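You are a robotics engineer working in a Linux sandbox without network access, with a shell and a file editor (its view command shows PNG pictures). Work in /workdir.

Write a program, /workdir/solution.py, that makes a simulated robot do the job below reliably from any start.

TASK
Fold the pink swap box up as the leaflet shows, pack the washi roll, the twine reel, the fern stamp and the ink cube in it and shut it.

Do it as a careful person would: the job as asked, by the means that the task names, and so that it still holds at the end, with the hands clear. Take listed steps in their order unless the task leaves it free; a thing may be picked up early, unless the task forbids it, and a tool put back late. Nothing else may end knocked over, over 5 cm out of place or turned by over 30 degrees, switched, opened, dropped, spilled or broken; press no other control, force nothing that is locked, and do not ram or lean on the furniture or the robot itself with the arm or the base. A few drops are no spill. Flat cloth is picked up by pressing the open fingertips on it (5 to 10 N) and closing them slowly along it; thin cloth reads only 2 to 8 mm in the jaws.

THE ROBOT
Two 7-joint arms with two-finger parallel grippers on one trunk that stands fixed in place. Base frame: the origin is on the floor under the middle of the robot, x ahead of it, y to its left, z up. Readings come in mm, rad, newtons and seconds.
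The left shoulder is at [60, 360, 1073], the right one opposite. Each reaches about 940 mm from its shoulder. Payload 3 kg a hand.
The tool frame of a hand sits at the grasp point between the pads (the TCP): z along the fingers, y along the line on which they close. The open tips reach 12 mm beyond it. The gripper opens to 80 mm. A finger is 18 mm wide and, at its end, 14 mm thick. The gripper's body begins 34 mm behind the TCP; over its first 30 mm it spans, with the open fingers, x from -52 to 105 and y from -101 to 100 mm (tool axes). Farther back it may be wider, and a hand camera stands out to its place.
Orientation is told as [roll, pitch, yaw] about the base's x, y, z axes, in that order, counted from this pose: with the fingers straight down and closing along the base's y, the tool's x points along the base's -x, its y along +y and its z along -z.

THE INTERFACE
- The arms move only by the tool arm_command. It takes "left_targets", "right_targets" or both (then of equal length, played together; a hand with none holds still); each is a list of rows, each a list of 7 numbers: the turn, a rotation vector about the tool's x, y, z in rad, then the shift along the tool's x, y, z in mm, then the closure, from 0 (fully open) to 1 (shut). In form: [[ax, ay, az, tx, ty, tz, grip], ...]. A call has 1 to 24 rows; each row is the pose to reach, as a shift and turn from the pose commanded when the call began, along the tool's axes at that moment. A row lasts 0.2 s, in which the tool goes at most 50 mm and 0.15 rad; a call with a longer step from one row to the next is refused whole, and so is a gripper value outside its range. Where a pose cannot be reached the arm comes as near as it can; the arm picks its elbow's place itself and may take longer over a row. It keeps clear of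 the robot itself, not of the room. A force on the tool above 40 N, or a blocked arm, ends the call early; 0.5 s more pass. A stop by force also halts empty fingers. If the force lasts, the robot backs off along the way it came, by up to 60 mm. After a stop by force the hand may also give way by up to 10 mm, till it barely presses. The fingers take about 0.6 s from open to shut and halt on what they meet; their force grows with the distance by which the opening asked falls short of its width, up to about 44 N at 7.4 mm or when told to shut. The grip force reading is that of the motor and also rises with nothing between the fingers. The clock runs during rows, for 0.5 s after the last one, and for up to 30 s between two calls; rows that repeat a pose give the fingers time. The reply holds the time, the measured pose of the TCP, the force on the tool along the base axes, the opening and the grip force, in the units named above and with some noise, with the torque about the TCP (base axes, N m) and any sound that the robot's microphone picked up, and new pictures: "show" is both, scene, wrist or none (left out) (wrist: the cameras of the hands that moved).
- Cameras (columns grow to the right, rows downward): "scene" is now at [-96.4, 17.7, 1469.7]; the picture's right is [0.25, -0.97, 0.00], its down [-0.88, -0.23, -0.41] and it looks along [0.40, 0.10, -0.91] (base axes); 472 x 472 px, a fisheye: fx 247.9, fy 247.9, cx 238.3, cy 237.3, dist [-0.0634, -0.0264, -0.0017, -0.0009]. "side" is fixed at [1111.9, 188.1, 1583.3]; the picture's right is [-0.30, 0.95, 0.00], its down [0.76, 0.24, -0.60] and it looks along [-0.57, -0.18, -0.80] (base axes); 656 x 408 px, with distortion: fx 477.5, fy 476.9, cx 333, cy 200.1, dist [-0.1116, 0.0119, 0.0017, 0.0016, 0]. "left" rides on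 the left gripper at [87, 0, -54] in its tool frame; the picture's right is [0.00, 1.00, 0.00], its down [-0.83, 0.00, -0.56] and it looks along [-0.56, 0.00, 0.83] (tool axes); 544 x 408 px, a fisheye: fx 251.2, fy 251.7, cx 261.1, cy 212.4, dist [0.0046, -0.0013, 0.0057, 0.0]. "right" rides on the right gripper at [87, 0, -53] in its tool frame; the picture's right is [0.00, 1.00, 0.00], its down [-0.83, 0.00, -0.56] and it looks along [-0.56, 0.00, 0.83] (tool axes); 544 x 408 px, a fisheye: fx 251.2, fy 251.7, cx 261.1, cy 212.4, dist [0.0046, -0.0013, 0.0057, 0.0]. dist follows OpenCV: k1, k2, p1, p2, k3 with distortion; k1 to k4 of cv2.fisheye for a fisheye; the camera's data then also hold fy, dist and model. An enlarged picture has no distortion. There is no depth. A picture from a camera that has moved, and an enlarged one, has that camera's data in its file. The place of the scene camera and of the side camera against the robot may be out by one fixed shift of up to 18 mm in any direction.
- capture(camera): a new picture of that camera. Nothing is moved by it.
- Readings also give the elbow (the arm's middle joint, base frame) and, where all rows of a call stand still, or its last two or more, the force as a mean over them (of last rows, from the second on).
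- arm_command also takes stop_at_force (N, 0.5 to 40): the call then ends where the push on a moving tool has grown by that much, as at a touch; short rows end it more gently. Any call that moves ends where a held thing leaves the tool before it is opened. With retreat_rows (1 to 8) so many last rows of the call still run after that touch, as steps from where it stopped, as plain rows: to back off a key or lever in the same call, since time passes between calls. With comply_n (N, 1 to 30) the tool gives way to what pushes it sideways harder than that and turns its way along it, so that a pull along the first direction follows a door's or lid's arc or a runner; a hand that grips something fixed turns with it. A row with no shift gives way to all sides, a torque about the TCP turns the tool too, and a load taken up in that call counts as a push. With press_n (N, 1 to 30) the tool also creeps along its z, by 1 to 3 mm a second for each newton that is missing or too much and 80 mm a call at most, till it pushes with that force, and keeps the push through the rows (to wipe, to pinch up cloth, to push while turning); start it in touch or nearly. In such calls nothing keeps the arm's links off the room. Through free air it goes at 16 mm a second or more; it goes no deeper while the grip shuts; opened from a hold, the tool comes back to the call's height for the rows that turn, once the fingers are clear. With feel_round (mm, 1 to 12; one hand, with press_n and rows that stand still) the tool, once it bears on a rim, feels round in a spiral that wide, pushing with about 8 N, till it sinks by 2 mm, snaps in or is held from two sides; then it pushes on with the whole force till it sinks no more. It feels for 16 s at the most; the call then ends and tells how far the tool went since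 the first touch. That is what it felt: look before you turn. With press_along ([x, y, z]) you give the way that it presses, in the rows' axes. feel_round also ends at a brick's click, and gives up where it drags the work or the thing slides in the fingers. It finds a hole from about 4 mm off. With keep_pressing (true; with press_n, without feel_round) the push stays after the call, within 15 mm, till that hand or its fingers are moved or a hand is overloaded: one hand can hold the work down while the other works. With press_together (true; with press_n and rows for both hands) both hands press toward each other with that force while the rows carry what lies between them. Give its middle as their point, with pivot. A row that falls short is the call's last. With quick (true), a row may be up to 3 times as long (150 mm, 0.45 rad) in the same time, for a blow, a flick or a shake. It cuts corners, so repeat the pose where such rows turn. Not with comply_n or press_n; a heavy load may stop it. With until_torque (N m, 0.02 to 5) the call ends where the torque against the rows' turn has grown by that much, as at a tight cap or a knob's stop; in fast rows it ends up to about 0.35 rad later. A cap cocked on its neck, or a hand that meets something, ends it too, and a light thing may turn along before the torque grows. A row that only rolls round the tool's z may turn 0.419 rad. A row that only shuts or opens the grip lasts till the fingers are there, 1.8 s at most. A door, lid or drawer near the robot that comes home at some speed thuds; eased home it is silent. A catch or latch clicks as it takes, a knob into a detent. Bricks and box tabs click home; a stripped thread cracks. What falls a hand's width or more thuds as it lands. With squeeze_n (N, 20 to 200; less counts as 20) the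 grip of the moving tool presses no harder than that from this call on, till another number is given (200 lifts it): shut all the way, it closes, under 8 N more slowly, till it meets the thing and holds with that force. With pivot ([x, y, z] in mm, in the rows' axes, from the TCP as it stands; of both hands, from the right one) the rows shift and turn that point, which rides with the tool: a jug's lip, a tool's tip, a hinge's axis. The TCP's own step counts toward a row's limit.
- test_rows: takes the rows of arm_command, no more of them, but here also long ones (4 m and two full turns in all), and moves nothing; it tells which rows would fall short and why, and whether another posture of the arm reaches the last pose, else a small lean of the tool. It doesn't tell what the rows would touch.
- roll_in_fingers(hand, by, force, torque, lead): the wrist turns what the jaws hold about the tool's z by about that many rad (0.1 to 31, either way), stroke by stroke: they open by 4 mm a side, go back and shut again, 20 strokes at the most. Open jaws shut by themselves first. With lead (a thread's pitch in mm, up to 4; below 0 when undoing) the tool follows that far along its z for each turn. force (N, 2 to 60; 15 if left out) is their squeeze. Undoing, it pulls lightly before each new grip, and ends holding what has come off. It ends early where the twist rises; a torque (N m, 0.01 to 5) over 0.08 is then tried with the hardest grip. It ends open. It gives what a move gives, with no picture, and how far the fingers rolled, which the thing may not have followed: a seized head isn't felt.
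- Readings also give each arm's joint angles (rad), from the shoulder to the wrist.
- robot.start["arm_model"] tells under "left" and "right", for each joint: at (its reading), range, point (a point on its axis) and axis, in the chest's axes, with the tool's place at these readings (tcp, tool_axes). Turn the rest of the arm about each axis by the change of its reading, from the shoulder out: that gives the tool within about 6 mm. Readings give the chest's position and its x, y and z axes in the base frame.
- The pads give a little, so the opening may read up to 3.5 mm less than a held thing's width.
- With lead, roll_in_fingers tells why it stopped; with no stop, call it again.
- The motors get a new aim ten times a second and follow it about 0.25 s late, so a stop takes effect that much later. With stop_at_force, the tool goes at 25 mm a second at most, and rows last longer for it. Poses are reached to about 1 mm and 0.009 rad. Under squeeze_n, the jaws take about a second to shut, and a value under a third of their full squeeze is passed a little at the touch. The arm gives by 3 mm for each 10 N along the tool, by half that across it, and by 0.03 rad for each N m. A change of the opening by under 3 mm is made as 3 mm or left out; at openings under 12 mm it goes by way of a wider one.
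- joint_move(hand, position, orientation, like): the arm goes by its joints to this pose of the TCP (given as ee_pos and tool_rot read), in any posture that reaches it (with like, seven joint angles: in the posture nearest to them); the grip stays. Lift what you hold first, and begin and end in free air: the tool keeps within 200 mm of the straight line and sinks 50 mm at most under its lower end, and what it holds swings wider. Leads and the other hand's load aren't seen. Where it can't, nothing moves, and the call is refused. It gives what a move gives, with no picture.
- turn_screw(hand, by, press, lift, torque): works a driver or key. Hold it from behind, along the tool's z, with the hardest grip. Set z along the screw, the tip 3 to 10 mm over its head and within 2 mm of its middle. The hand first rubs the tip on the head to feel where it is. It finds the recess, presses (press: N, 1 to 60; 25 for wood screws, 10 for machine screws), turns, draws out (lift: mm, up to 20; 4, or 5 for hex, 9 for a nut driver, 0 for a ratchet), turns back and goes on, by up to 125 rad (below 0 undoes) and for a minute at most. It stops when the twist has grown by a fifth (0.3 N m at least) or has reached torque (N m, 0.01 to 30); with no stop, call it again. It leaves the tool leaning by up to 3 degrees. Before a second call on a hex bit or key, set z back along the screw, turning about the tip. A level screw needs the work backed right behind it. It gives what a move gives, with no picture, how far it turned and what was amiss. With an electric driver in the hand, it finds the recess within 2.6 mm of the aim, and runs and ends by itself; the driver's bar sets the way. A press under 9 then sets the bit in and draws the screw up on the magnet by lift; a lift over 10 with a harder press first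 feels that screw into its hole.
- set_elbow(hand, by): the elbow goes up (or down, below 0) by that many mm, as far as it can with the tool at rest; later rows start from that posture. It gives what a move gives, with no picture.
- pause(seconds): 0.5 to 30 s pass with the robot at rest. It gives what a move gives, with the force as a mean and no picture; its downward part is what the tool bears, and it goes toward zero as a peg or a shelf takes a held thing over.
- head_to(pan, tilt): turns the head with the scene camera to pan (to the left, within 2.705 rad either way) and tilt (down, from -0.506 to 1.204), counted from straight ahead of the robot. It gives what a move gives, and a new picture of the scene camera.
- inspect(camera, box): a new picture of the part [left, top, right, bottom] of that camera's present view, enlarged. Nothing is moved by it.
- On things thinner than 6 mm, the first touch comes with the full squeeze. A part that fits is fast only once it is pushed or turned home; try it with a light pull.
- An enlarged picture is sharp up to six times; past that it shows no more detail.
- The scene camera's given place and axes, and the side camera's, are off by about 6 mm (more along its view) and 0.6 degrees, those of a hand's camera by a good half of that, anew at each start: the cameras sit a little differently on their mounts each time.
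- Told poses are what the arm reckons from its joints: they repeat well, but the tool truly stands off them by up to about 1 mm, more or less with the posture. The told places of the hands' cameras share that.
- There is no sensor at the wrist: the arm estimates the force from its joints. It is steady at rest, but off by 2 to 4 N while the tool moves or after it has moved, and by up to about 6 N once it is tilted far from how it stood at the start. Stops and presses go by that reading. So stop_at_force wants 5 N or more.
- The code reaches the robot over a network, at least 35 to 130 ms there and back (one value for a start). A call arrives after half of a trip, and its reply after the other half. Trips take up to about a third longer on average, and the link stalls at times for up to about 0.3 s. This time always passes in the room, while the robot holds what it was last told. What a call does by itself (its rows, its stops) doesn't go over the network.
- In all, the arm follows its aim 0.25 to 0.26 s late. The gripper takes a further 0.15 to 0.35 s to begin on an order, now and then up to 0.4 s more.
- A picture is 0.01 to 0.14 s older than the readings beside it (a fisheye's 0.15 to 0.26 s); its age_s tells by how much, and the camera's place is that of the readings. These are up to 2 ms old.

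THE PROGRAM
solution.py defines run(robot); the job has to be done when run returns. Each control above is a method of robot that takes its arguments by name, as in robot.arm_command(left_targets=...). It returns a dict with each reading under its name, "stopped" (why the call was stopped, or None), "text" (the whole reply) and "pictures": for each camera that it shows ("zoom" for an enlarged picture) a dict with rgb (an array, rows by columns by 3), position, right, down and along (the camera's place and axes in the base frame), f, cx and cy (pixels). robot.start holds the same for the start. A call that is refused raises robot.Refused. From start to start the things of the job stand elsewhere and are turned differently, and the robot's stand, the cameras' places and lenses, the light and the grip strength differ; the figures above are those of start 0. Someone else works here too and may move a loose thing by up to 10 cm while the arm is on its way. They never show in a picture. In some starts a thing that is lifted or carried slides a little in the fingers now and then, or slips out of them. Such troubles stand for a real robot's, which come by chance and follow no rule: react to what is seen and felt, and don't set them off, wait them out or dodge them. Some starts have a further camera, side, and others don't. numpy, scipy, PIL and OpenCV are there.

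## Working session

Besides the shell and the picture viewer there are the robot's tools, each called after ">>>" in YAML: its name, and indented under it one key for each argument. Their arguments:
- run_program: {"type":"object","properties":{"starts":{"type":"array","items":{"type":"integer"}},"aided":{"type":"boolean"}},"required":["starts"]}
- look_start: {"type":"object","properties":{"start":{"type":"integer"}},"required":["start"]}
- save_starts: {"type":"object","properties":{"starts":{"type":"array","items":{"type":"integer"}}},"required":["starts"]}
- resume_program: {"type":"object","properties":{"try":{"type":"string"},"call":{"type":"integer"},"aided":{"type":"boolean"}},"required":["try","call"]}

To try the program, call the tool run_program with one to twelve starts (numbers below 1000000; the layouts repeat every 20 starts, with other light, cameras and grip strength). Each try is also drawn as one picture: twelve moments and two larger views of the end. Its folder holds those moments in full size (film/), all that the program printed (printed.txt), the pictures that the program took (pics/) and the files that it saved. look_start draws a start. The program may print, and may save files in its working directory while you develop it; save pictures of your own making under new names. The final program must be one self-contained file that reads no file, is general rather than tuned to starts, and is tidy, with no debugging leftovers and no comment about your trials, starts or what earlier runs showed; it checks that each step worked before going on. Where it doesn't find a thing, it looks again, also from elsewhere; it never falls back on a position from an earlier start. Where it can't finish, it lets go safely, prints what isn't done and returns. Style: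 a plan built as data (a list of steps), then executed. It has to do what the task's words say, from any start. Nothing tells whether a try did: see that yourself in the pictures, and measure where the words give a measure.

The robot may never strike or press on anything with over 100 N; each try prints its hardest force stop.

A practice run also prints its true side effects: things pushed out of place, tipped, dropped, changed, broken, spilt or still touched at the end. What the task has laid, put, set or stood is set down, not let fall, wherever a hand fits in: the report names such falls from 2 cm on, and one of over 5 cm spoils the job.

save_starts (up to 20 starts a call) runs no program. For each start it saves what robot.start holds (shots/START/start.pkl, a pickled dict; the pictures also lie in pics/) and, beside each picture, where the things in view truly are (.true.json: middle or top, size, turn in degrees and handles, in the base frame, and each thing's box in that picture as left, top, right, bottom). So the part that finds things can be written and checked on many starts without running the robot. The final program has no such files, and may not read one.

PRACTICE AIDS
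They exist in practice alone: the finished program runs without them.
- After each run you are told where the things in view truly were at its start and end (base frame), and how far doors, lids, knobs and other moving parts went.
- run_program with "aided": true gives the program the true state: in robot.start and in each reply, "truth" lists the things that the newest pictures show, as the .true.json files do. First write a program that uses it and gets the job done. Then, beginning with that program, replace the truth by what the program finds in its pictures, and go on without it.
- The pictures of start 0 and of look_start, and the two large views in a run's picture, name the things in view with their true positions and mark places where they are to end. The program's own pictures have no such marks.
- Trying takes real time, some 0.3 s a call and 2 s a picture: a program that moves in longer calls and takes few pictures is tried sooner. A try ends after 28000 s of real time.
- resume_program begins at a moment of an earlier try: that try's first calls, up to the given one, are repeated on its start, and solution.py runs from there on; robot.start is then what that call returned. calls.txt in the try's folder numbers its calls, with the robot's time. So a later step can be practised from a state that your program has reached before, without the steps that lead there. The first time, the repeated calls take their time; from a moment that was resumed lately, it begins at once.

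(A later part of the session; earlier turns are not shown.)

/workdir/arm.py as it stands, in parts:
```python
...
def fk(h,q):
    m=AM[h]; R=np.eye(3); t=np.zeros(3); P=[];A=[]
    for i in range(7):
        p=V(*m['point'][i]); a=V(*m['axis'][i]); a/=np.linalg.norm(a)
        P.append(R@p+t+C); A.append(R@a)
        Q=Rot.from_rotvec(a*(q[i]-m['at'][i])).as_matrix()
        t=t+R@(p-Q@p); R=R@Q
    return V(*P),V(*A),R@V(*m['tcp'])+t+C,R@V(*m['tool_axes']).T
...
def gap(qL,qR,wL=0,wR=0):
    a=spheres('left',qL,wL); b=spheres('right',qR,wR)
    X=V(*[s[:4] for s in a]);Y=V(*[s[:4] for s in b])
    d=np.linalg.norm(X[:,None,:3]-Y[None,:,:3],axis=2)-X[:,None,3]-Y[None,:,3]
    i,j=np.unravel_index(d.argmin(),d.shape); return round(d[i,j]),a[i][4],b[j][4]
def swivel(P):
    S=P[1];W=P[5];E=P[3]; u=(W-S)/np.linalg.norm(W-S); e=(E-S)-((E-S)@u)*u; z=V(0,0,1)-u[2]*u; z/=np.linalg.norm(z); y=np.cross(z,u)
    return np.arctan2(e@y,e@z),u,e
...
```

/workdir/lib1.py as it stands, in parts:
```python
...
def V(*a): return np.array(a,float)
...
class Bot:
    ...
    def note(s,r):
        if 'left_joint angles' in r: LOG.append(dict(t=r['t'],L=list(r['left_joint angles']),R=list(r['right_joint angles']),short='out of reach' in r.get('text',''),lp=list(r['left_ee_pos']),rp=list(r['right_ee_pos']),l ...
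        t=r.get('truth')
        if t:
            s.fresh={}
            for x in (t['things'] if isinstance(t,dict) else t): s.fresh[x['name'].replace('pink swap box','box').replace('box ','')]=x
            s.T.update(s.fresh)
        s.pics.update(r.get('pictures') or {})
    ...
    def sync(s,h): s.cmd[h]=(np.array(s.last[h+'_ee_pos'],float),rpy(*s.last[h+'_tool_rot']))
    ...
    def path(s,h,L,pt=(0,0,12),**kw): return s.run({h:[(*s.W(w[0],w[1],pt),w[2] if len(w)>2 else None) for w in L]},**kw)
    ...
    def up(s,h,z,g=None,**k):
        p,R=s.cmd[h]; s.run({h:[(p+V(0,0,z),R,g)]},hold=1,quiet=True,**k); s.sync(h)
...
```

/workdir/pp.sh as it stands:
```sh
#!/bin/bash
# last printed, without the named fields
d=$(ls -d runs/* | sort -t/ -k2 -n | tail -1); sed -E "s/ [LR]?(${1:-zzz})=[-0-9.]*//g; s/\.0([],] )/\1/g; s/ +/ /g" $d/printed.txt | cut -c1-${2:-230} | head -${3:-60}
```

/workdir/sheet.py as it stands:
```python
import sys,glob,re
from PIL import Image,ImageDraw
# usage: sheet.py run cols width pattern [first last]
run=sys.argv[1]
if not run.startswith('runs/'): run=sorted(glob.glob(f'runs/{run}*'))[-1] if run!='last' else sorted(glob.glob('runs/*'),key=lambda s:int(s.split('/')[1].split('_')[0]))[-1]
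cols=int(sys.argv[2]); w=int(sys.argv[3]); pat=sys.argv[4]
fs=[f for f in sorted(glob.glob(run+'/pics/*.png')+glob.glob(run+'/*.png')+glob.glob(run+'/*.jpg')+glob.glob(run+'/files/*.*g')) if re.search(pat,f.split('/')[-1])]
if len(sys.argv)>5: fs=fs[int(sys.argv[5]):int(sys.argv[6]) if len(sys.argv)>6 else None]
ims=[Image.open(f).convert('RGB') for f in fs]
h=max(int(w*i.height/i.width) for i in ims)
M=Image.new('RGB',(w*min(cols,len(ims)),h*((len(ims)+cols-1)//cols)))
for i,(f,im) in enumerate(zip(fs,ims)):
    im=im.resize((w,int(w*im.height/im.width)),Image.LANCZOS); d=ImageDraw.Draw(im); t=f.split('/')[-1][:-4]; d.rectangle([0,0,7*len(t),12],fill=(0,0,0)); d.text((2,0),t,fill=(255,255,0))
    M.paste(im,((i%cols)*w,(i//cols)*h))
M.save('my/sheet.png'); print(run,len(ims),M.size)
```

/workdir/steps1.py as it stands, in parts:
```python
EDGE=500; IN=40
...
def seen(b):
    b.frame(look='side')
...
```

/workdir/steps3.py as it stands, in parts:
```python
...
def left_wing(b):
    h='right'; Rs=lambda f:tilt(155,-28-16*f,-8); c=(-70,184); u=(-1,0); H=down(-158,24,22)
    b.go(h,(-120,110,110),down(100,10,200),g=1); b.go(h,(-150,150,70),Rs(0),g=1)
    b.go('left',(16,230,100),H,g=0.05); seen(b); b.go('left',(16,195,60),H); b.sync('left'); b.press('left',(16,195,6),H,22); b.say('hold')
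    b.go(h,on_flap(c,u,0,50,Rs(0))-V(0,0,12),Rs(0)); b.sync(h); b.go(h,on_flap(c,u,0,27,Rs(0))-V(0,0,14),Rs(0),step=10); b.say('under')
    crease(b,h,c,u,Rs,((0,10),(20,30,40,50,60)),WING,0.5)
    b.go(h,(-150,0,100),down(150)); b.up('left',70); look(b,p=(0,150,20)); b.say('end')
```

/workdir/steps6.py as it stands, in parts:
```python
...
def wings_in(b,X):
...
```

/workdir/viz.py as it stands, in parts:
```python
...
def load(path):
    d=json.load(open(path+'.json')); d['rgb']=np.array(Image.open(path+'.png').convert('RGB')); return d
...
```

>>> resume_program:
  try: "runs/046_start0"
  call: 192
  aided: true

```text
start 0: the program ran to its end; ended at 373 s after 33 calls; force stops 0; side effects: none; picture: runs/048_start0/film.png
truly, at the start (base frame, mm): pink swap box middle [646.0, 144.0, 761.0], turned -1.0 degrees; washi roll middle [679.0, -223.0, 774.0], turned -100.0 degrees; pink swap box inside top [646.0, 146.0, 763.0], turned -1.0 degrees; twine reel middle [665.0, -301.0, 779.0], turned -100.0 degrees; fern stamp middle [601.0, -209.0, 775.0], turned -96.0 degrees; ink cube middle [587.0, -287.0, 774.0], turned -105.0 degrees; pink swap box back wall middle [647.0, 245.0, 761.0], turned to -0.0 degrees (shut 90.0, open 0.0); box leaflet middle [855.0, 217.0, 883.0], turned -89.0 degrees; pink swap box right side middle [742.0, 143.0, 761.0], turned to 0.0 degrees (shut 90.0, open 0.0); pink swap box left side middle [551.0, 145.0, 761.0], turned to 0.0 degrees (shut 90.0, open 0.0); pink swap box right back ear middle [743.0, 243.0, 761.0], turned to 0.0 degrees (shut 90.0, open 0.0); pink swap box left back ear middle [552.0, 245.0, 761.0], turned to 0.0 degrees (shut 90.0, open 0.0); pink swap box front wall middle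 [645.0, 43.0, 761.0], turned to -0.0 degrees (shut 90.0, open 0.0); pink swap box lid middle [648.0, 340.0, 761.0], turned to 0.0 degrees (shut 90.0, open 0.0); pink swap box wall top middle [645.0, 19.0, 761.0], turned to 0.0 degrees (shut 90.0, open 0.0); pink swap box right lid wing middle [734.0, 342.0, 761.0], turned to 0.0 degrees (shut 90.0, open 0.0)
truly, at the end (base frame, mm): pink swap box middle [542.0, 59.0, 761.0], turned 0.0 degrees; washi roll middle [679.0, -223.0, 774.0], turned -100.0 degrees; pink swap box inside top [542.0, 61.0, 763.0], turned 0.0 degrees; twine reel middle [665.0, -301.0, 779.0], turned -100.0 degrees; fern stamp middle [601.0, -209.0, 775.0], turned -96.0 degrees; ink cube middle [587.0, -287.0, 774.0], turned -105.0 degrees; pink swap box left back ear middle [492.0, 134.0, 783.0], turned to 92.0 degrees (shut 90.0, open 0.0); pink swap box back wall middle [542.0, 160.0, 764.0], turned to 6.4 degrees (shut 90.0, open 0.0); pink swap box right back ear middle [592.0, 136.0, 783.0], turned to 87.7 degrees (shut 90.0, open 0.0); pink swap box left side middle [468.0, 59.0, 783.0], turned to 89.0 degrees (shut 90.0, open 0.0); pink swap box lid middle [542.0, 254.0, 783.0], turned to 6.3 degrees (shut 90.0, open 0.0); pink swap box right side middle [617.0, 59.0, 783.0], turned to 89.0 degrees (shut 90.0, open 0.0); pink swap box lid flap middle [543.0, 342.0, 803.0], turned to 0.1 degrees (shut 90.0, open 0.0); pink swap box right lid wing middle [628.0, 256.0, 783.0], turned to 0.1 degrees (shut 90.0, open 0.0); pink swap box left lid wing middle [457.0, 256.0, 783.0], turned to 0.0 degrees (shut 90.0, open 0.0); pink swap box wall top middle [542.0, -17.0, 805.0], turned to 86.6 degrees (shut 90.0, open 0.0)
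truly, parts that move: pink swap box back wall turns from 90 (shut) to 0 (open) degrees: -0 at the start, -1.2 to 31.6 on the way, 6.4 at the end; pink swap box right side turns from 90 (shut) to 0 (open) degrees: 0 at the start, 0 to 89 on the way, 89 at the end; pink swap box left side turns from 90 (shut) to 0 (open) degrees: 0 at the start, 0 to 89 on the way, 89 at the end; pink swap box right back ear turns from 90 (shut) to 0 (open) degrees: 0 at the start, 0 to 87.8 on the way, 87.7 at the end; pink swap box left back ear turns from 90 (shut) to 0 (open) degrees: 0 at the start, 0 to 92 on the way, 92 at the end; pink swap box front wall turns from 90 (shut) to 0 (open) degrees: -0 at the start, -0 to 90.6 on the way, 89.3 at the end; pink swap box lid turns from 90 (shut) to 0 (open) degrees: 0 at the start, -0.4 to 34.6 on the way, 6.3 at the end; pink swap box wall top turns from 90 (shut) to 0 (open) degrees: 0 at the start, 0 to 88.2 on the way, 86.6 at the end
324.2 shifted r tip[ -0.2 -76.7  23.6] F[-1.  -0.8  1.1] w9.4  | box [542.0, 59.0, 762.0] 0.0 tilt 0
326.0 tipped r tip[  0.1 -79.7  23.6] F[-0.5 -1.9 -1.1] w9.4 backwall=-1.2 | box [542.0, 58.0, 772.0] 0.0 tilt 7
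329.4 under l tip[ -0.1 298.7   6.6] F[-0.3 -0.2 -0.8] w0.0 r tip[  0.1 -79.7  23.6] F[-1.4 -2.  -0.4] w9.4  | box [542.0, 58.0, 772.0] 0.0 tilt 7
331.2 flat l tip[ -0.1 299.1   6.9] F[0.8 3.1 0.2] w0.0 r tip[ -0.  -76.7  23.8] F[-1.5 -4.3 -0.6] w9.4 lid=4.9 | box [542.0, 59.0, 762.0] 0.0 tilt 0
333.4 raise (20, 0) l tip[ -0.1 281.6  65.8] F[ 0.9  1.2 -0.8] w0.0 r tip[ -0.  -76.1  23.8] F[-1.2 -1.6 -1.5] w9.4 lid=11.5 lidflap=1.4 | box [542.0, 60.0, 763.0] 0.0 tilt 1
336.2 raise (50, 0) l tip[ -0.7 198.2 128.1] F[ 0.8  2.8 -0.3] w0.0 r tip[ -0.  -76.8  23.3] F[-0.5 -3.9 -1.5] w9.4 lid=33.6 lidflap=-4.4 | box [542.0, 59.0, 762.0] 0.0 tilt 0
339.7 raise (90, 0) l tip[ -1.   87.  170.4] F[ 0.9  0.8 -1. ] w0.0 r tip[ -0.1 -76.3  23.3] F[-0.4 -1.8 -1.2] w9.4 lid=34.6 lidflap=-0.8 | box [542.0, 59.0, 763.0] 0.0 tilt 1
341.9 raise (90, 25) l tip[ -0.9  32.  158.8] F[ 0.8  1.3 -1.6] w0.0 r tip[ -0.1 -76.3  23.4] F[-0.5 -0.9 -1. ] w9.4 lid=33.6 lidflap=-0.8 | box [542.0, 60.0, 762.0] 0.0 tilt 0
351.7 off l tip[ -0.3 329.9 130.8] F[-0.5  0.1 -1.5] w0.0 r tip[ -0.  -76.3  23.5] F[-0.1 -2.2 -1.1] w9.4 backwall=31.6 | box [542.0, 59.0, 762.0] 0.0 tilt 0
356.4 over l tip[ -0.7 185.8 103.1] F[ 1.3 -1.5 -0.5] w0.0 r tip[ -0.  -76.2  23.6] F[-0.2 -0.2 -0.6] w9.4 lid=12.9 | box [542.0, 60.0, 762.0] 0.0 tilt 0
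359.8 down l tip[ -0.8 228.7   6.3] F[ 1.6  0.4 -0.2] w0.0 r tip[ -0.  -76.3  23.6] F[ 0.2  0.7 -0.1] w9.4 lid=0.6 | box [542.0, 59.0, 762.0] 0.0 tilt 0
362.6 rest l tip[ -0.5 200.5 160.8] F[ 0.   0.3 -0.1] w0.0 r tip[ -0.  -76.   23.5] F[ 0.2 -0.3 -0.8] w9.4 lid=6.3 | box [542.0, 60.0, 762.0] 0.0 tilt 0
365.2 end l tip[ -0.6 199.7 160.8] F[ 1.1 -1.1 -0.5] w0.0 r tip[ -0.1 -76.5  73.5] F[-0.1  1.3  0.6] w31.7 lid=6.3 | box [542.0, 59.0, 761.0] 0.0 tilt 0
   >> ['right hand out of reach, approached as far as the arm can: row 16 (row 16: the arm would meet the other arm; short by 11.0 mm and 0.122 rad)']
373.1 ABORT None l tip[129.5 310.  120.3] F[ 1.2 -0.6 -0.4] w0.0 r tip[-20.8  79.6 105. ] F[-0.7 -0.6 -1.8] w73.4 backwall=6.4 lid=6.3 | box [542.0, 59.0, 761.0] 0.0 tilt 0
```

```bash
cd /workdir && python3 - <<'E'
from arm import *
L=json.load(open('runs/048_start0/log.json')) if __import__('os').path.exists('runs/048_start0/log.json') else None
for e in L[-4:]:
    print(e['t'],np.round(e['L'],2),np.round(e['R'],2),gap(e['L'],e['R']),e['lp'],e['rp'],np.round(V(*e['rr'])/D))
    for h,k in(('left','L'),('right','R')):
        P=fk(h,e[k])[0]; print('   ',h,P[3],P[5],round(swivel(P)[0]/D))
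E
python3 sheet.py last 2 640 'zoom' -2
```

```text
364.1 [-1.6 -0.1  1.9  2.4  0.3  0.7 -1.6] [ 0.5  0.6  0.1  2.  -0.1  0.5 -2.5] (150, 'lbox', 'body') [541.5, 260.9, 933.0] [542.0, -16.4, 795.6] [  -0.   -0. -180.]
    left [ 144.8  295.8 1381.9] [ 452.6  270.2 1139.3] -9
    right [ 266.  -234.7 1293.4] [ 474.3  -73.3 1002.1] -3
365.2 [-1.6 -0.1  1.9  2.4  0.3  0.7 -1.6] [ 0.5  0.5  0.1  2.1 -0.1  0.6 -2.5] (129, 'lbox', 'body') [541.4, 260.6, 932.8] [541.9, -16.5, 845.5] [  -0.   -0. -180.]
    left [ 144.8  295.8 1381.9] [ 452.6  270.2 1139.3] -9
    right [ 244.8 -249.4 1318.6] [ 473.4  -72.5 1052.7] -3
368.5 [-2.2 -0.8  2.   1.9  0.9  1.  -0.6] [ 0.5  0.5  0.1  2.1 -0.1  0.6 -2.5] (177, 'fore', 'wrist') [671.4, 370.3, 892.1] [541.8, -16.4, 845.5] [  -0.   -0. -180.]
    left [ 265.4  193.8 1265. ] [ 596.4  324.1 1098.6] -40
    right [ 245.3 -249.3 1318.2] [ 474.1  -72.6 1052.3] -3
373.1 [-2.2 -0.8  2.   1.9  0.9  1.  -0.6] [ 0.9  0.6 -0.1  1.7  0.   0.8 -0.5] (21, 'fore', 'wrist') [671.5, 370.0, 892.3] [521.2, 139.6, 877.0] [-0.  0. 74.]
    left [ 264.9  193.8 1265.7] [ 596.3  323.8 1099.9] -40
    right [ 225.3 -169.6 1280.6] [ 459.9   76.5 1083.9] 2
runs/048_start0 2 (1280, 401)
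```

View /workdir/my/sheet.png

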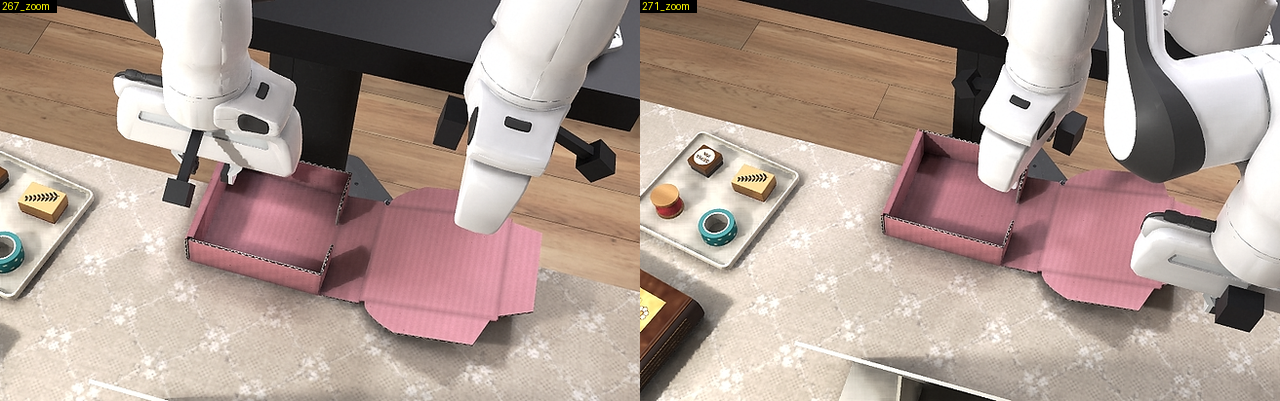

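```bash
cd /workdir && cat >> lib1.py <<'E'
    def posture(s,h):
        q=s.last[h+'_joint angles']
        if abs(q[2])<0.7: return
        m=1 if h=='right' else -1; p=s.last[h+'_ee_pos']; az=m*np.arctan2(p[1]+m*360,p[0]-60)
        s.last=s.r.joint_move(hand=h,position=list(p),orientation=list(s.last[h+'_tool_rot']),like=[az,0,0,q[3],0,q[5],q[6]]); s.note(s.last); s.sync(h)
        print('posture',h,np.round(q,2).tolist(),np.round(s.last[h+'_joint angles'],2).tolist(),s.last['t'])
E
grep -n "capture\|inspect" runs/048_start0/calls.txt | tail -3; tail -4 runs/048_start0/calls.txt
./mk.sh steps1.py steps2.py steps3.py steps4.py steps5.py steps6.py <<'E'
seen(b); b.mute=('inner','front','ear','top','side')
for f in (lid_hold,right_wing,tuck,left_wing,seen,pack,lambda b:wings_in(b,EDGE+90),tuck_in):
    if f not in (right_wing,tuck): b.posture('left'); b.posture('right')
    f(b)
E
```

```text
219:219 362.7 s capture
222:222 365.3 s inspect
225:225 373.1 s inspect
222 365.3 s inspect
223 368.5 s arm_command
224 373.1 s arm_command
225 373.1 s inspect
```

>>> resume_program:
  try: "runs/048_start0"
  call: 222
  aided: true

```text
start 0: the program ran to its end; ended at 453 s after 48 calls; force stops 1, the hardest at 40 N; side effects: swap box flap is still touched; picture: runs/049_start0/film.png
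truly, at the start (base frame, mm): pink swap box middle [646.0, 144.0, 761.0], turned -1.0 degrees; washi roll middle [679.0, -223.0, 774.0], turned -100.0 degrees; pink swap box inside top [646.0, 146.0, 763.0], turned -1.0 degrees; twine reel middle [665.0, -301.0, 779.0], turned -100.0 degrees; fern stamp middle [601.0, -209.0, 775.0], turned -96.0 degrees; ink cube middle [587.0, -287.0, 774.0], turned -105.0 degrees; pink swap box back wall middle [647.0, 245.0, 761.0], turned to -0.0 degrees (shut 90.0, open 0.0); box leaflet middle [855.0, 217.0, 883.0], turned -89.0 degrees; pink swap box right side middle [742.0, 143.0, 761.0], turned to 0.0 degrees (shut 90.0, open 0.0); pink swap box left side middle [551.0, 145.0, 761.0], turned to 0.0 degrees (shut 90.0, open 0.0); pink swap box right back ear middle [743.0, 243.0, 761.0], turned to 0.0 degrees (shut 90.0, open 0.0); pink swap box left back ear middle [552.0, 245.0, 761.0], turned to 0.0 degrees (shut 90.0, open 0.0); pink swap box front wall middle [645.0, 43.0, 761.0], turned to -0.0 degrees (shut 90.0, open 0.0); pink swap box lid middle [648.0, 340.0, 761.0], turned to 0.0 degrees (shut 90.0, open 0.0); pink swap box wall top middle [645.0, 19.0, 761.0], turned to 0.0 degrees (shut 90.0, open 0.0); pink swap box right lid wing middle [734.0, 342.0, 761.0], turned to 0.0 degrees (shut 90.0, open 0.0)
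truly, at the end (base frame, mm): pink swap box middle [543.0, 19.0, 783.0], turned 5.0 degrees; washi roll middle [679.0, -223.0, 774.0], turned -100.0 degrees; pink swap box inside top [542.0, 21.0, 784.0], turned 5.0 degrees; twine reel middle [665.0, -301.0, 779.0], turned -100.0 degrees; fern stamp middle [601.0, -209.0, 775.0], turned -96.0 degrees; ink cube middle [587.0, -287.0, 774.0], turned -105.0 degrees; pink swap box right lid wing middle [603.0, 222.0, 775.0], turned to 54.2 degrees (shut 90.0, open 0.0); pink swap box lid flap middle [518.0, 284.0, 779.0], turned to 95.0 degrees (shut 90.0, open 0.0); pink swap box lid middle [525.0, 212.0, 761.0], turned to 4.4 degrees (shut 90.0, open 0.0); pink swap box left lid wing middle [439.0, 207.0, 761.0], turned to 0.0 degrees (shut 90.0, open 0.0); pink swap box back wall middle [534.0, 117.0, 763.0], turned to 8.8 degrees (shut 90.0, open 0.0); pink swap box right back ear middle [585.0, 103.0, 787.0], turned to 87.5 degrees (shut 90.0, open 0.0); pink swap box left back ear middle [486.0, 92.0, 787.0], turned to 91.8 degrees (shut 90.0, open 0.0); pink swap box left side middle [468.0, 17.0, 804.0], turned to 89.0 degrees (shut 90.0, open 0.0); pink swap box right side middle [616.0, 31.0, 804.0], turned to 89.0 degrees (shut 90.0, open 0.0); box leaflet middle [855.0, 217.0, 883.0], turned -89.0 degrees
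truly, parts that move: pink swap box back wall turns from 90 (shut) to 0 (open) degrees: -0 at the start, -1.2 to 31.6 on the way, 8.8 at the end; pink swap box right side turns from 90 (shut) to 0 (open) degrees: 0 at the start, 0 to 89 on the way, 89 at the end; pink swap box left side turns from 90 (shut) to 0 (open) degrees: 0 at the start, 0 to 89 on the way, 89 at the end; pink swap box right back ear turns from 90 (shut) to 0 (open) degrees: 0 at the start, 0 to 87.8 on the way, 87.5 at the end; pink swap box left back ear turns from 90 (shut) to 0 (open) degrees: 0 at the start, 0 to 92 on the way, 91.8 at the end; pink swap box front wall turns from 90 (shut) to 0 (open) degrees: -0 at the start, -0 to 90.6 on the way, 89.3 at the end; pink swap box lid turns from 90 (shut) to 0 (open) degrees: 0 at the start, -0.4 to 34.6 on the way, 4.4 at the end; pink swap box wall top turns from 90 (shut) to 0 (open) degrees: 0 at the start, 0 to 88.2 on the way, 86.6 at the end
.0] 0.0 tilt 16
   OFF left 4.5
414.1 under l tip[ 44.4 310.2   6.7] F[3.4 6.4 0.1] w0.0 r tip[-25.1 194.3  11.2] F[-1.2 -5.3  9. ] w76.3 backwall=6.1 lid=4.9 Rlidwing=54.3 | box [535.0, 61.0, 788.0] 0.0 tilt 16
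416.5 flat l tip[ 44.7 307.6   5.5] F[ 4.2  2.5 -3.2] w0.0 r tip[-23.9 194.2   8.3] F[-4.7 -3.  10. ] w76.3 backwall=6.1 lid=4.9 lidflap=22.0 Rlidwing=54.3 | box [539.0, 60.0, 780.0] 0.0 tilt 11
418.9 hold l tip[ 44.4 306.8   5.2] F[ 4.4  1.5 -3.1] w0.0 r tip[-23.8 194.2   7.2] F[-6.  -6.9 21.9] w76.3 backwall=6.2 lid=4.9 lidflap=28.5 Rlidwing=54.3 | box [540.0, 60.0, 780.0] 0.0 tilt 11
420.6 fold 60 l tip[ 44.1 294.1  19.3] F[ 2.7  2.6 -2. ] w0.0 r tip[-23.8 194.2   7.2] F[-5.8 -6.9 21.9] w76.3 backwall=6.2 lid=4.9 lidflap=60.0 Rlidwing=54.3 | box [540.0, 60.0, 780.0] 0.0 tilt 11
422.2 fold 90 l tip[ 43.8 280.8  23.4] F[ 0.1  2.8 -0.7] w0.0 r tip[-23.8 194.2   7.2] F[-5.8 -6.6 21.7] w76.3 backwall=6.2 lid=4.9 lidflap=89.6 Rlidwing=54.3 | box [540.0, 60.0, 780.0] 0.0 tilt 11
424.0 fold 130 l tip[ 43.8 263.5  18.4] F[-0.2  3.6 -0.8] w0.0 r tip[-23.7 194.2   7.2] F[-5.7 -6.7 21.6] w76.3 backwall=6.2 lid=4.9 lidflap=131.2 Rlidwing=54.3 | box [540.0, 60.0, 780.0] 0.0 tilt 11
425.3 fold 150 l tip[ 43.9 255.5  13.1] F[ 0.9  2.4 -1.5] w0.0 r tip[-23.7 194.3   7.2] F[-5.6 -6.5 21.7] w76.3 backwall=6.2 lid=4.9 lidflap=150.4 Rlidwing=54.3 | box [540.0, 60.0, 780.0] 0.0 tilt 11
426.9 fold 160 l tip[ 43.9 243.1  14.4] F[0.  4.4 0.8] w0.0 r tip[-23.7 194.3   7.1] F[-5.6 -6.4 21.7] w76.3 backwall=6.2 lid=4.9 lidflap=158.0 Rlidwing=54.3 | box [540.0, 60.0, 780.0] 0.0 tilt 11
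   OFF left 8.6
428.3 fold 174 l tip[ 44.  242.1  13.6] F[-2.6 13.7  7.1] w0.0 r tip[-23.7 194.2   7.1] F[-5.1 -6.4 21.5] w76.3 backwall=6.2 lid=4.9 lidflap=160.5 Rlidwing=54.3 | box [539.0, 60.0, 780.0] 0.0 tilt 11
428.3 held l tip[ 44.  242.1  13.6] F[-2.6 13.7  7.1] w0.0 r tip[-23.7 194.2   7.1] F[-5.1 -6.4 21.5] w76.3 backwall=6.2 lid=4.9 lidflap=160.8 Rlidwing=54.3 | box [539.0, 60.0, 780.0] -1.0 tilt 11
443.3 off l tip[ 43.6 317.8  51.3] F[ 1.  -0.3 -1.3] w0.0 r tip[-23.4 194.    7.2] F[-5.  -6.2 21.1] w76.3 backwall=6.2 lid=4.9 lidflap=96.4 Rlidwing=54.3 | box [539.0, 60.0, 780.0] -1.0 tilt 11
453.3 ABORT stopped in row 2 (left hand): the force on the tool passed its limit at 40 N (the readings are from  l tip[ 16.8 195.4  39.6] F[0.3 1.1 2.1] w76.0 r tip[-145.9  162.5   69.4] F[-1.7 -1.4  0. ] w0.0 backwall=8.8 lid=4.4 lidflap=95.0 Rlidwing=54.2 | box [543.0, 19.0, 783.0] 5.0 tilt 13
```

```bash
cd /workdir && ./pp.sh zzz 250 14; python3 sheet.py last 3 600 'zoom'
```

```text
posture left [-1.65, -0.15, 1.85, 2.41, 0.35, 0.7, -1.64] [0.21, 0.04, -0.02, 2.42, 0.13, 0.66, -1.48] 369.4
383.8 rocker l tip[129.1 309.9 120.9] F[ 1. -0.6 -1.7] w0.0 r tip[-23.3 193. 7.3] F[-1.6 -4.6 10.7] w76.3 backwall=6.0 lid=5.0 | box [543, 61, 780] 0.0 tilt 11
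390.0 tilt l tip[127.2 235.2 8.6] F[-0.2 -0.8 -2.4] w0.0 r tip[-24.5 193.6 10.5] F[ 0.5 -3.8 9.3] w76.3 backwall=6.0 lid=5.0 | box [539, 61, 787] 0.0 tilt 14
390.9 under l tip[108.9 235. 9.1] F[ 3.7 -0.4 -1.4] w0.0 r tip[-24.5 193.5 10.5] F[ 0.1 -4. 9.4] w76.3 backwall=6.0 lid=5.0 | box [539, 61, 787] 0.0 tilt 14
393.1 flat l tip[108.3 235.7 7.1] F[ 4.7 1.2 -4.5] w0.0 r tip[-23.6 193.9 10.4] F[-5.6 -5.8 12.7] w76.3 backwall=6.0 lid=5.0 Rlidwing=12.4 | box [542, 61, 781] 0.0 tilt 11
395.5 hold l tip[108. 235.2 7.2] F[ 4. 0.7 -5.9] w0.0 r tip[-23.4 194.1 7.6] F[-7.7 -8.7 22.8] w76.3 backwall=6.1 lid=5.0 Rlidwing=25.2 | box [543, 61, 782] 0.0 tilt 11
397.2 fold 60 l tip[ 96.6 235.1 17.7] F[ 5.7 0.2 -3. ] w0.0 r tip[-23.2 194.1 7.2] F[-6.5 -9.5 21.9] w76.3 backwall=6.1 lid=5.0 Rlidwing=55.9 | box [543, 61, 780] 0.0 tilt 11
398.8 fold 90 l tip[ 84.3 235. 23. ] F[ 6.4 0.1 -0.5] w0.0 r tip[-23.2 194.1 7.2] F[-6.4 -9.3 21.9] w76.3 backwall=6.1 lid=5.0 Rlidwing=81.5 | box [543, 61, 780] 0.0 tilt 11
 OFF left 4.4
400.2 fold 112 l tip[ 74.1 235.1 23.1] F[6.5 1.2 0.9] w0.0 r tip[-23.2 194.2 7.2] F[-6.3 -9.3 21.8] w76.3 backwall=6.1 lid=5.0 Rlidwing=102.6 | box [543, 61, 780] 0.0 tilt 11
400.2 held l tip[ 74.1 235.1 23.1] F[6.5 1.2 0.9] w0.0 r tip[-23.2 194.2 7.2] F[-6.3 -9.3 21.8] w76.3 backwall=6.1 lid=5.0 Rlidwing=102.8 | box [543, 61, 780] 0.0 tilt 11
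403.1 off l tip[120. 234.9 25.6] F[ 1.9 -0.3 -1.8] w0.0 r tip[-23.2 194.2 7.2] F[-6. -8.6 21.5] w76.3 backwall=6.1 lid=5.0 Rlidwing=54.3 | box [543, 61, 780] 0.0 tilt 11
413.2 tilt l tip[ 44. 325. 6.5] F[ 0.5 -0.6 -1.4] w0.0 r tip[-24.8 194.3 11.1] F[ 0. -4.4 8.7] w76.3 backwall=6.1 lid=5.0 Rlidwing=54.3 | box [539, 61, 788] 0.0 tilt 16
 OFF left 4.5
runs/049_start0 4 (1800, 752)
```

View /workdir/my/sheet.png

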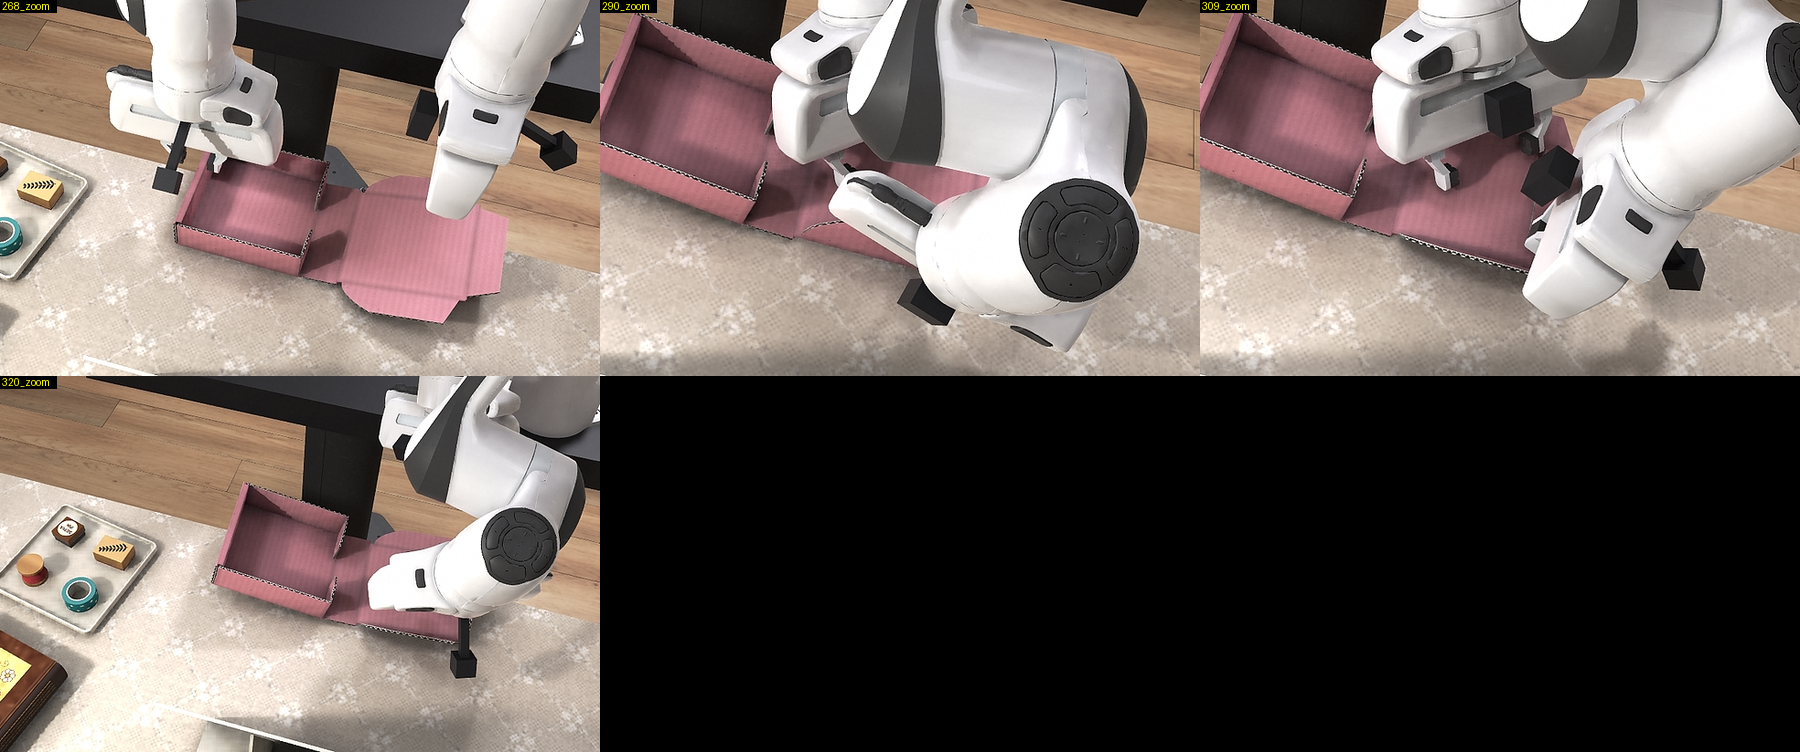

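```bash
cd /workdir && tail -12 runs/049_start0/calls.txt | tr '\n' ';'
./mk.sh steps1.py steps2.py steps3.py steps4.py steps5.py steps6.py <<'E'
seen(b); b.mute=('inner','front','ear','top','side'); b.up('left',90); b.up('right',110)
for f in (left_wing,seen,pack,lambda b:wings_in(b,EDGE+90),tuck_in):
    if f not in (right_wing,tuck): b.posture('left'); b.posture('right')
    f(b)
E
sed -i "s/b.go('left',(16,230,100),H,g=0.05); seen(b)/b.go('left',(16,230,140),H,g=0.05); seen(b); b.go('left',(16,195,110),H)/; s/b.go(h,(-150,0,100),down(150)); b.up('left',70)/b.up(h,60); b.go(h,(-150,0,130),down(150)); b.up('left',120)/" steps3.py
./mk.sh steps1.py steps2.py steps3.py steps4.py steps5.py steps6.py <<'E'
seen(b); b.mute=('inner','front','ear','top','side'); b.up('left',90); b.up('right',110)
for f in (left_wing,seen,pack,lambda b:wings_in(b,EDGE+90),tuck_in):
    if f not in (right_wing,tuck): b.posture('left'); b.posture('right')
    f(b)
E
```

```text
259 428.3 s arm_command;260 428.4 s inspect;261 441.0 s pause;262 443.3 s arm_command;263 444.5 s arm_command;264 446.9 s arm_command;265 449.0 s arm_command;266 451.2 s arm_command;267 451.3 s capture;268 452.2 s arm_command;269 453.3 s arm_command;270 453.3 s inspect;
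```

>>> resume_program:
  try: "runs/049_start0"
  call: 262
  aided: true

```text
start 0: the program ran to its end; ended at 668 s after 141 calls; force stops 0; side effects: none; picture: runs/050_start0/film.png
truly, at the start (base frame, mm): pink swap box middle [646.0, 144.0, 761.0], turned -1.0 degrees; washi roll middle [679.0, -223.0, 774.0], turned -100.0 degrees; pink swap box inside top [646.0, 146.0, 763.0], turned -1.0 degrees; twine reel middle [665.0, -301.0, 779.0], turned -100.0 degrees; fern stamp middle [601.0, -209.0, 775.0], turned -96.0 degrees; ink cube middle [587.0, -287.0, 774.0], turned -105.0 degrees; pink swap box back wall middle [647.0, 245.0, 761.0], turned to -0.0 degrees (shut 90.0, open 0.0); box leaflet middle [855.0, 217.0, 883.0], turned -89.0 degrees; pink swap box right side middle [742.0, 143.0, 761.0], turned to 0.0 degrees (shut 90.0, open 0.0); pink swap box left side middle [551.0, 145.0, 761.0], turned to 0.0 degrees (shut 90.0, open 0.0); pink swap box right back ear middle [743.0, 243.0, 761.0], turned to 0.0 degrees (shut 90.0, open 0.0); pink swap box left back ear middle [552.0, 245.0, 761.0], turned to 0.0 degrees (shut 90.0, open 0.0); pink swap box front wall middle [645.0, 43.0, 761.0], turned to -0.0 degrees (shut 90.0, open 0.0); pink swap box lid middle [648.0, 340.0, 761.0], turned to 0.0 degrees (shut 90.0, open 0.0); pink swap box wall top middle [645.0, 19.0, 761.0], turned to 0.0 degrees (shut 90.0, open 0.0); pink swap box right lid wing middle [734.0, 342.0, 761.0], turned to 0.0 degrees (shut 90.0, open 0.0)
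truly, at the end (base frame, mm): pink swap box middle [591.0, 43.0, 761.0], turned -2.0 degrees; pink swap box inside top [591.0, 45.0, 763.0], turned -2.0 degrees; fern stamp middle [619.0, 13.0, 774.0], turned -1.0 degrees; ink cube middle [562.0, 16.0, 773.0], turned -92.0 degrees; pink swap box wall top middle [589.0, -33.0, 805.0], turned to 86.2 degrees (shut 90.0, open 0.0); pink swap box front wall middle [588.0, -36.0, 783.0], turned to 89.3 degrees (shut 90.0, open 0.0); pink swap box inner wall middle [589.0, -29.0, 784.0], turned to 92.8 degrees (shut 90.0, open 0.0); pink swap box lid flap middle [589.0, -24.0, 783.0], turned to 96.3 degrees (shut 90.0, open 0.0); pink swap box back wall middle [594.0, 122.0, 783.0], turned to 90.6 degrees (shut 90.0, open 0.0); cream goods tray middle [633.0, -255.0, 766.0], turned -100.0 degrees; pink swap box left back ear middle [544.0, 120.0, 783.0], turned to 91.6 degrees (shut 90.0, open 0.0); pink swap box right back ear middle [643.0, 117.0, 783.0], turned to 90.0 degrees (shut 90.0, open 0.0); pink swap box lid middle [591.0, 48.0, 802.0], turned to 91.1 degrees (shut 90.0, open 0.0); pink swap box right lid wing middle [661.0, 43.0, 786.0], turned to 87.4 degrees (shut 90.0, open 0.0); pink swap box left lid wing middle [521.0, 48.0, 786.0], turned to 87.4 degrees (shut 90.0, open 0.0); pink swap box right side middle [665.0, 41.0, 783.0], turned to 89.2 degrees (shut 90.0, open 0.0)
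truly, parts that move: pink swap box back wall turns from 90 (shut) to 0 (open) degrees: -0 at the start, -0 to 90.6 on the way, 90.6 at the end; pink swap box right side turns from 90 (shut) to 0 (open) degrees: 0 at the start, 0 to 89.2 on the way, 89.2 at the end; pink swap box left side turns from 90 (shut) to 0 (open) degrees: 0 at the start, 0 to 89.2 on the way, 89.2 at the end; pink swap box right back ear turns from 90 (shut) to 0 (open) degrees: 0 at the start, 0 to 90.1 on the way, 90 at the end; pink swap box left back ear turns from 90 (shut) to 0 (open) degrees: 0 at the start, 0 to 92 on the way, 91.6 at the end; pink swap box front wall turns from 90 (shut) to 0 (open) degrees: -0 at the start, -0 to 89.7 on the way, 89.3 at the end; pink swap box lid turns from 90 (shut) to 0 (open) degrees: 0 at the start, 0 to 91.1 on the way, 91.1 at the end; pink swap box wall top turns from 90 (shut) to 0 (open) degrees: 0 at the start, 0 to 87.1 on the way, 86.2 at the end
 w0.0 backwall=90.6 Llidwing=86.5 lid=61.8 lidflap=96.5 | box [591.0, 50.0, 761.0] -2.0 tilt 0
posture right [1.6, 0.11, -0.9, 2.63, 0.3, 0.14, -0.34] [0.97, 0.07, -0.34, 2.64, -0.04, 0.12, -0.09] 618.9
625.3 cup l tip[-0.1 50.6 58.3] F[ 0.7  0.2 -1.9] w78.5 r tip[  -0.5 -137.    74.4] F[-0.4 -0.9  1.4] w0.0 backwall=90.6 Llidwing=86.5 lid=61.8 lidflap=96.5 Rlidwing=86.5 | box [591.0, 50.0, 761.0] -2.0 tilt 0
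626.5 68 l tip[ 0.8 47.  54.2] F[1.  0.5 1.2] w78.5 r tip[  -0.6 -137.2   74.4] F[-0.6 -0.7  1.6] w0.0 backwall=90.6 Llidwing=86.6 lid=65.5 lidflap=96.5 Rlidwing=86.6 | box [591.0, 46.0, 761.0] -2.0 tilt 0
630.4 tuck in l tip[ 0.5 47.1 53.7] F[ 0.5  0.4 -1.3] w78.5 r tip[ -0.  -68.5  76.4] F[-0.7 -2.7 -0.8] w0.0 backwall=90.5 lid=66.1 lidflap=113.2 Rlidwing=86.6 | box [591.0, 46.0, 761.0] -2.0 tilt 0
632.3 in 76 l tip[ 0.6 45.1 50.1] F[1.4 1.9 2.2] w78.5 r tip[  0.3 -71.8  63. ] F[-1.9 -1.9  1.9] w0.0 backwall=90.6 lid=72.8 lidflap=115.9 Rlidwing=86.8 | box [591.0, 46.0, 761.0] -2.0 tilt 0
633.7 in 80 l tip[ 0.8 44.5 47.7] F[1.3 2.8 2.7] w78.5 r tip[  0.3 -73.3  56.6] F[-1.3 -2.6  1.5] w0.0 backwall=90.6 lid=76.9 lidflap=120.7 Rlidwing=86.9 | box [591.0, 46.0, 761.0] -2.0 tilt 0
635.8 guide off l tip[ 0.5 43.3 46.4] F[1.3 0.4 0.8] w78.5 r tip[  -0.5 -176.6  114.2] F[-0.8 -0.4 -2.2] w0.0 backwall=90.6 Llidwing=86.9 lid=78.1 lidflap=96.4 Rlidwing=86.9 | box [591.0, 45.0, 761.0] -2.0 tilt 0
637.0 down 85 l tip[ 0.5 42.8 44. ] F[ 2.  -0.6  2.1] w78.5 backwall=90.6 Llidwing=87.0 lid=82.8 lidflap=96.4 Rlidwing=87.0 | box [591.0, 43.0, 761.0] -2.0 tilt 0
638.2 down 88 l tip[ 0.3 42.  41.3] F[ 1.  -0.1  0.2] w78.5 backwall=90.6 Llidwing=87.2 lid=87.0 lidflap=96.4 Rlidwing=87.1 | box [591.0, 43.0, 761.0] -2.0 tilt 0
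639.5 down 90 l tip[ 0.5 41.7 40.4] F[ 0.7 -0.7  1.6] w78.5 backwall=90.6 Llidwing=87.2 lid=88.7 lidflap=96.4 Rlidwing=87.2 | box [591.0, 43.0, 761.0] -2.0 tilt 0
640.7 down 92 l tip[ 0.5 41.8 40.2] F[-0.5  0.3  4.1] w78.5 backwall=90.6 Llidwing=87.3 lid=89.6 lidflap=96.3 Rlidwing=87.3 | box [591.0, 43.0, 761.0] -2.0 tilt 0
642.0 down 94 l tip[ 1.3 40.9 39.9] F[-0.9  1.   4.9] w78.5 backwall=90.6 Llidwing=87.4 lid=91.0 lidflap=96.3 Rlidwing=87.3 | box [591.0, 42.0, 761.0] -2.0 tilt 0
646.8 up l tip[ -4.7 190.5 137.8] F[ 0.8 -1.  -0.5] w78.5 backwall=90.6 lid=91.1 lidflap=96.3 | box [591.0, 43.0, 761.0] -2.0 tilt 0
646.8 later l tip[ -4.7 190.5 137.8] F[ 0.8 -1.  -0.5] w78.5 backwall=90.6 lid=91.1 lidflap=96.3 | box [591.0, 43.0, 761.0] -2.0 tilt 0
```

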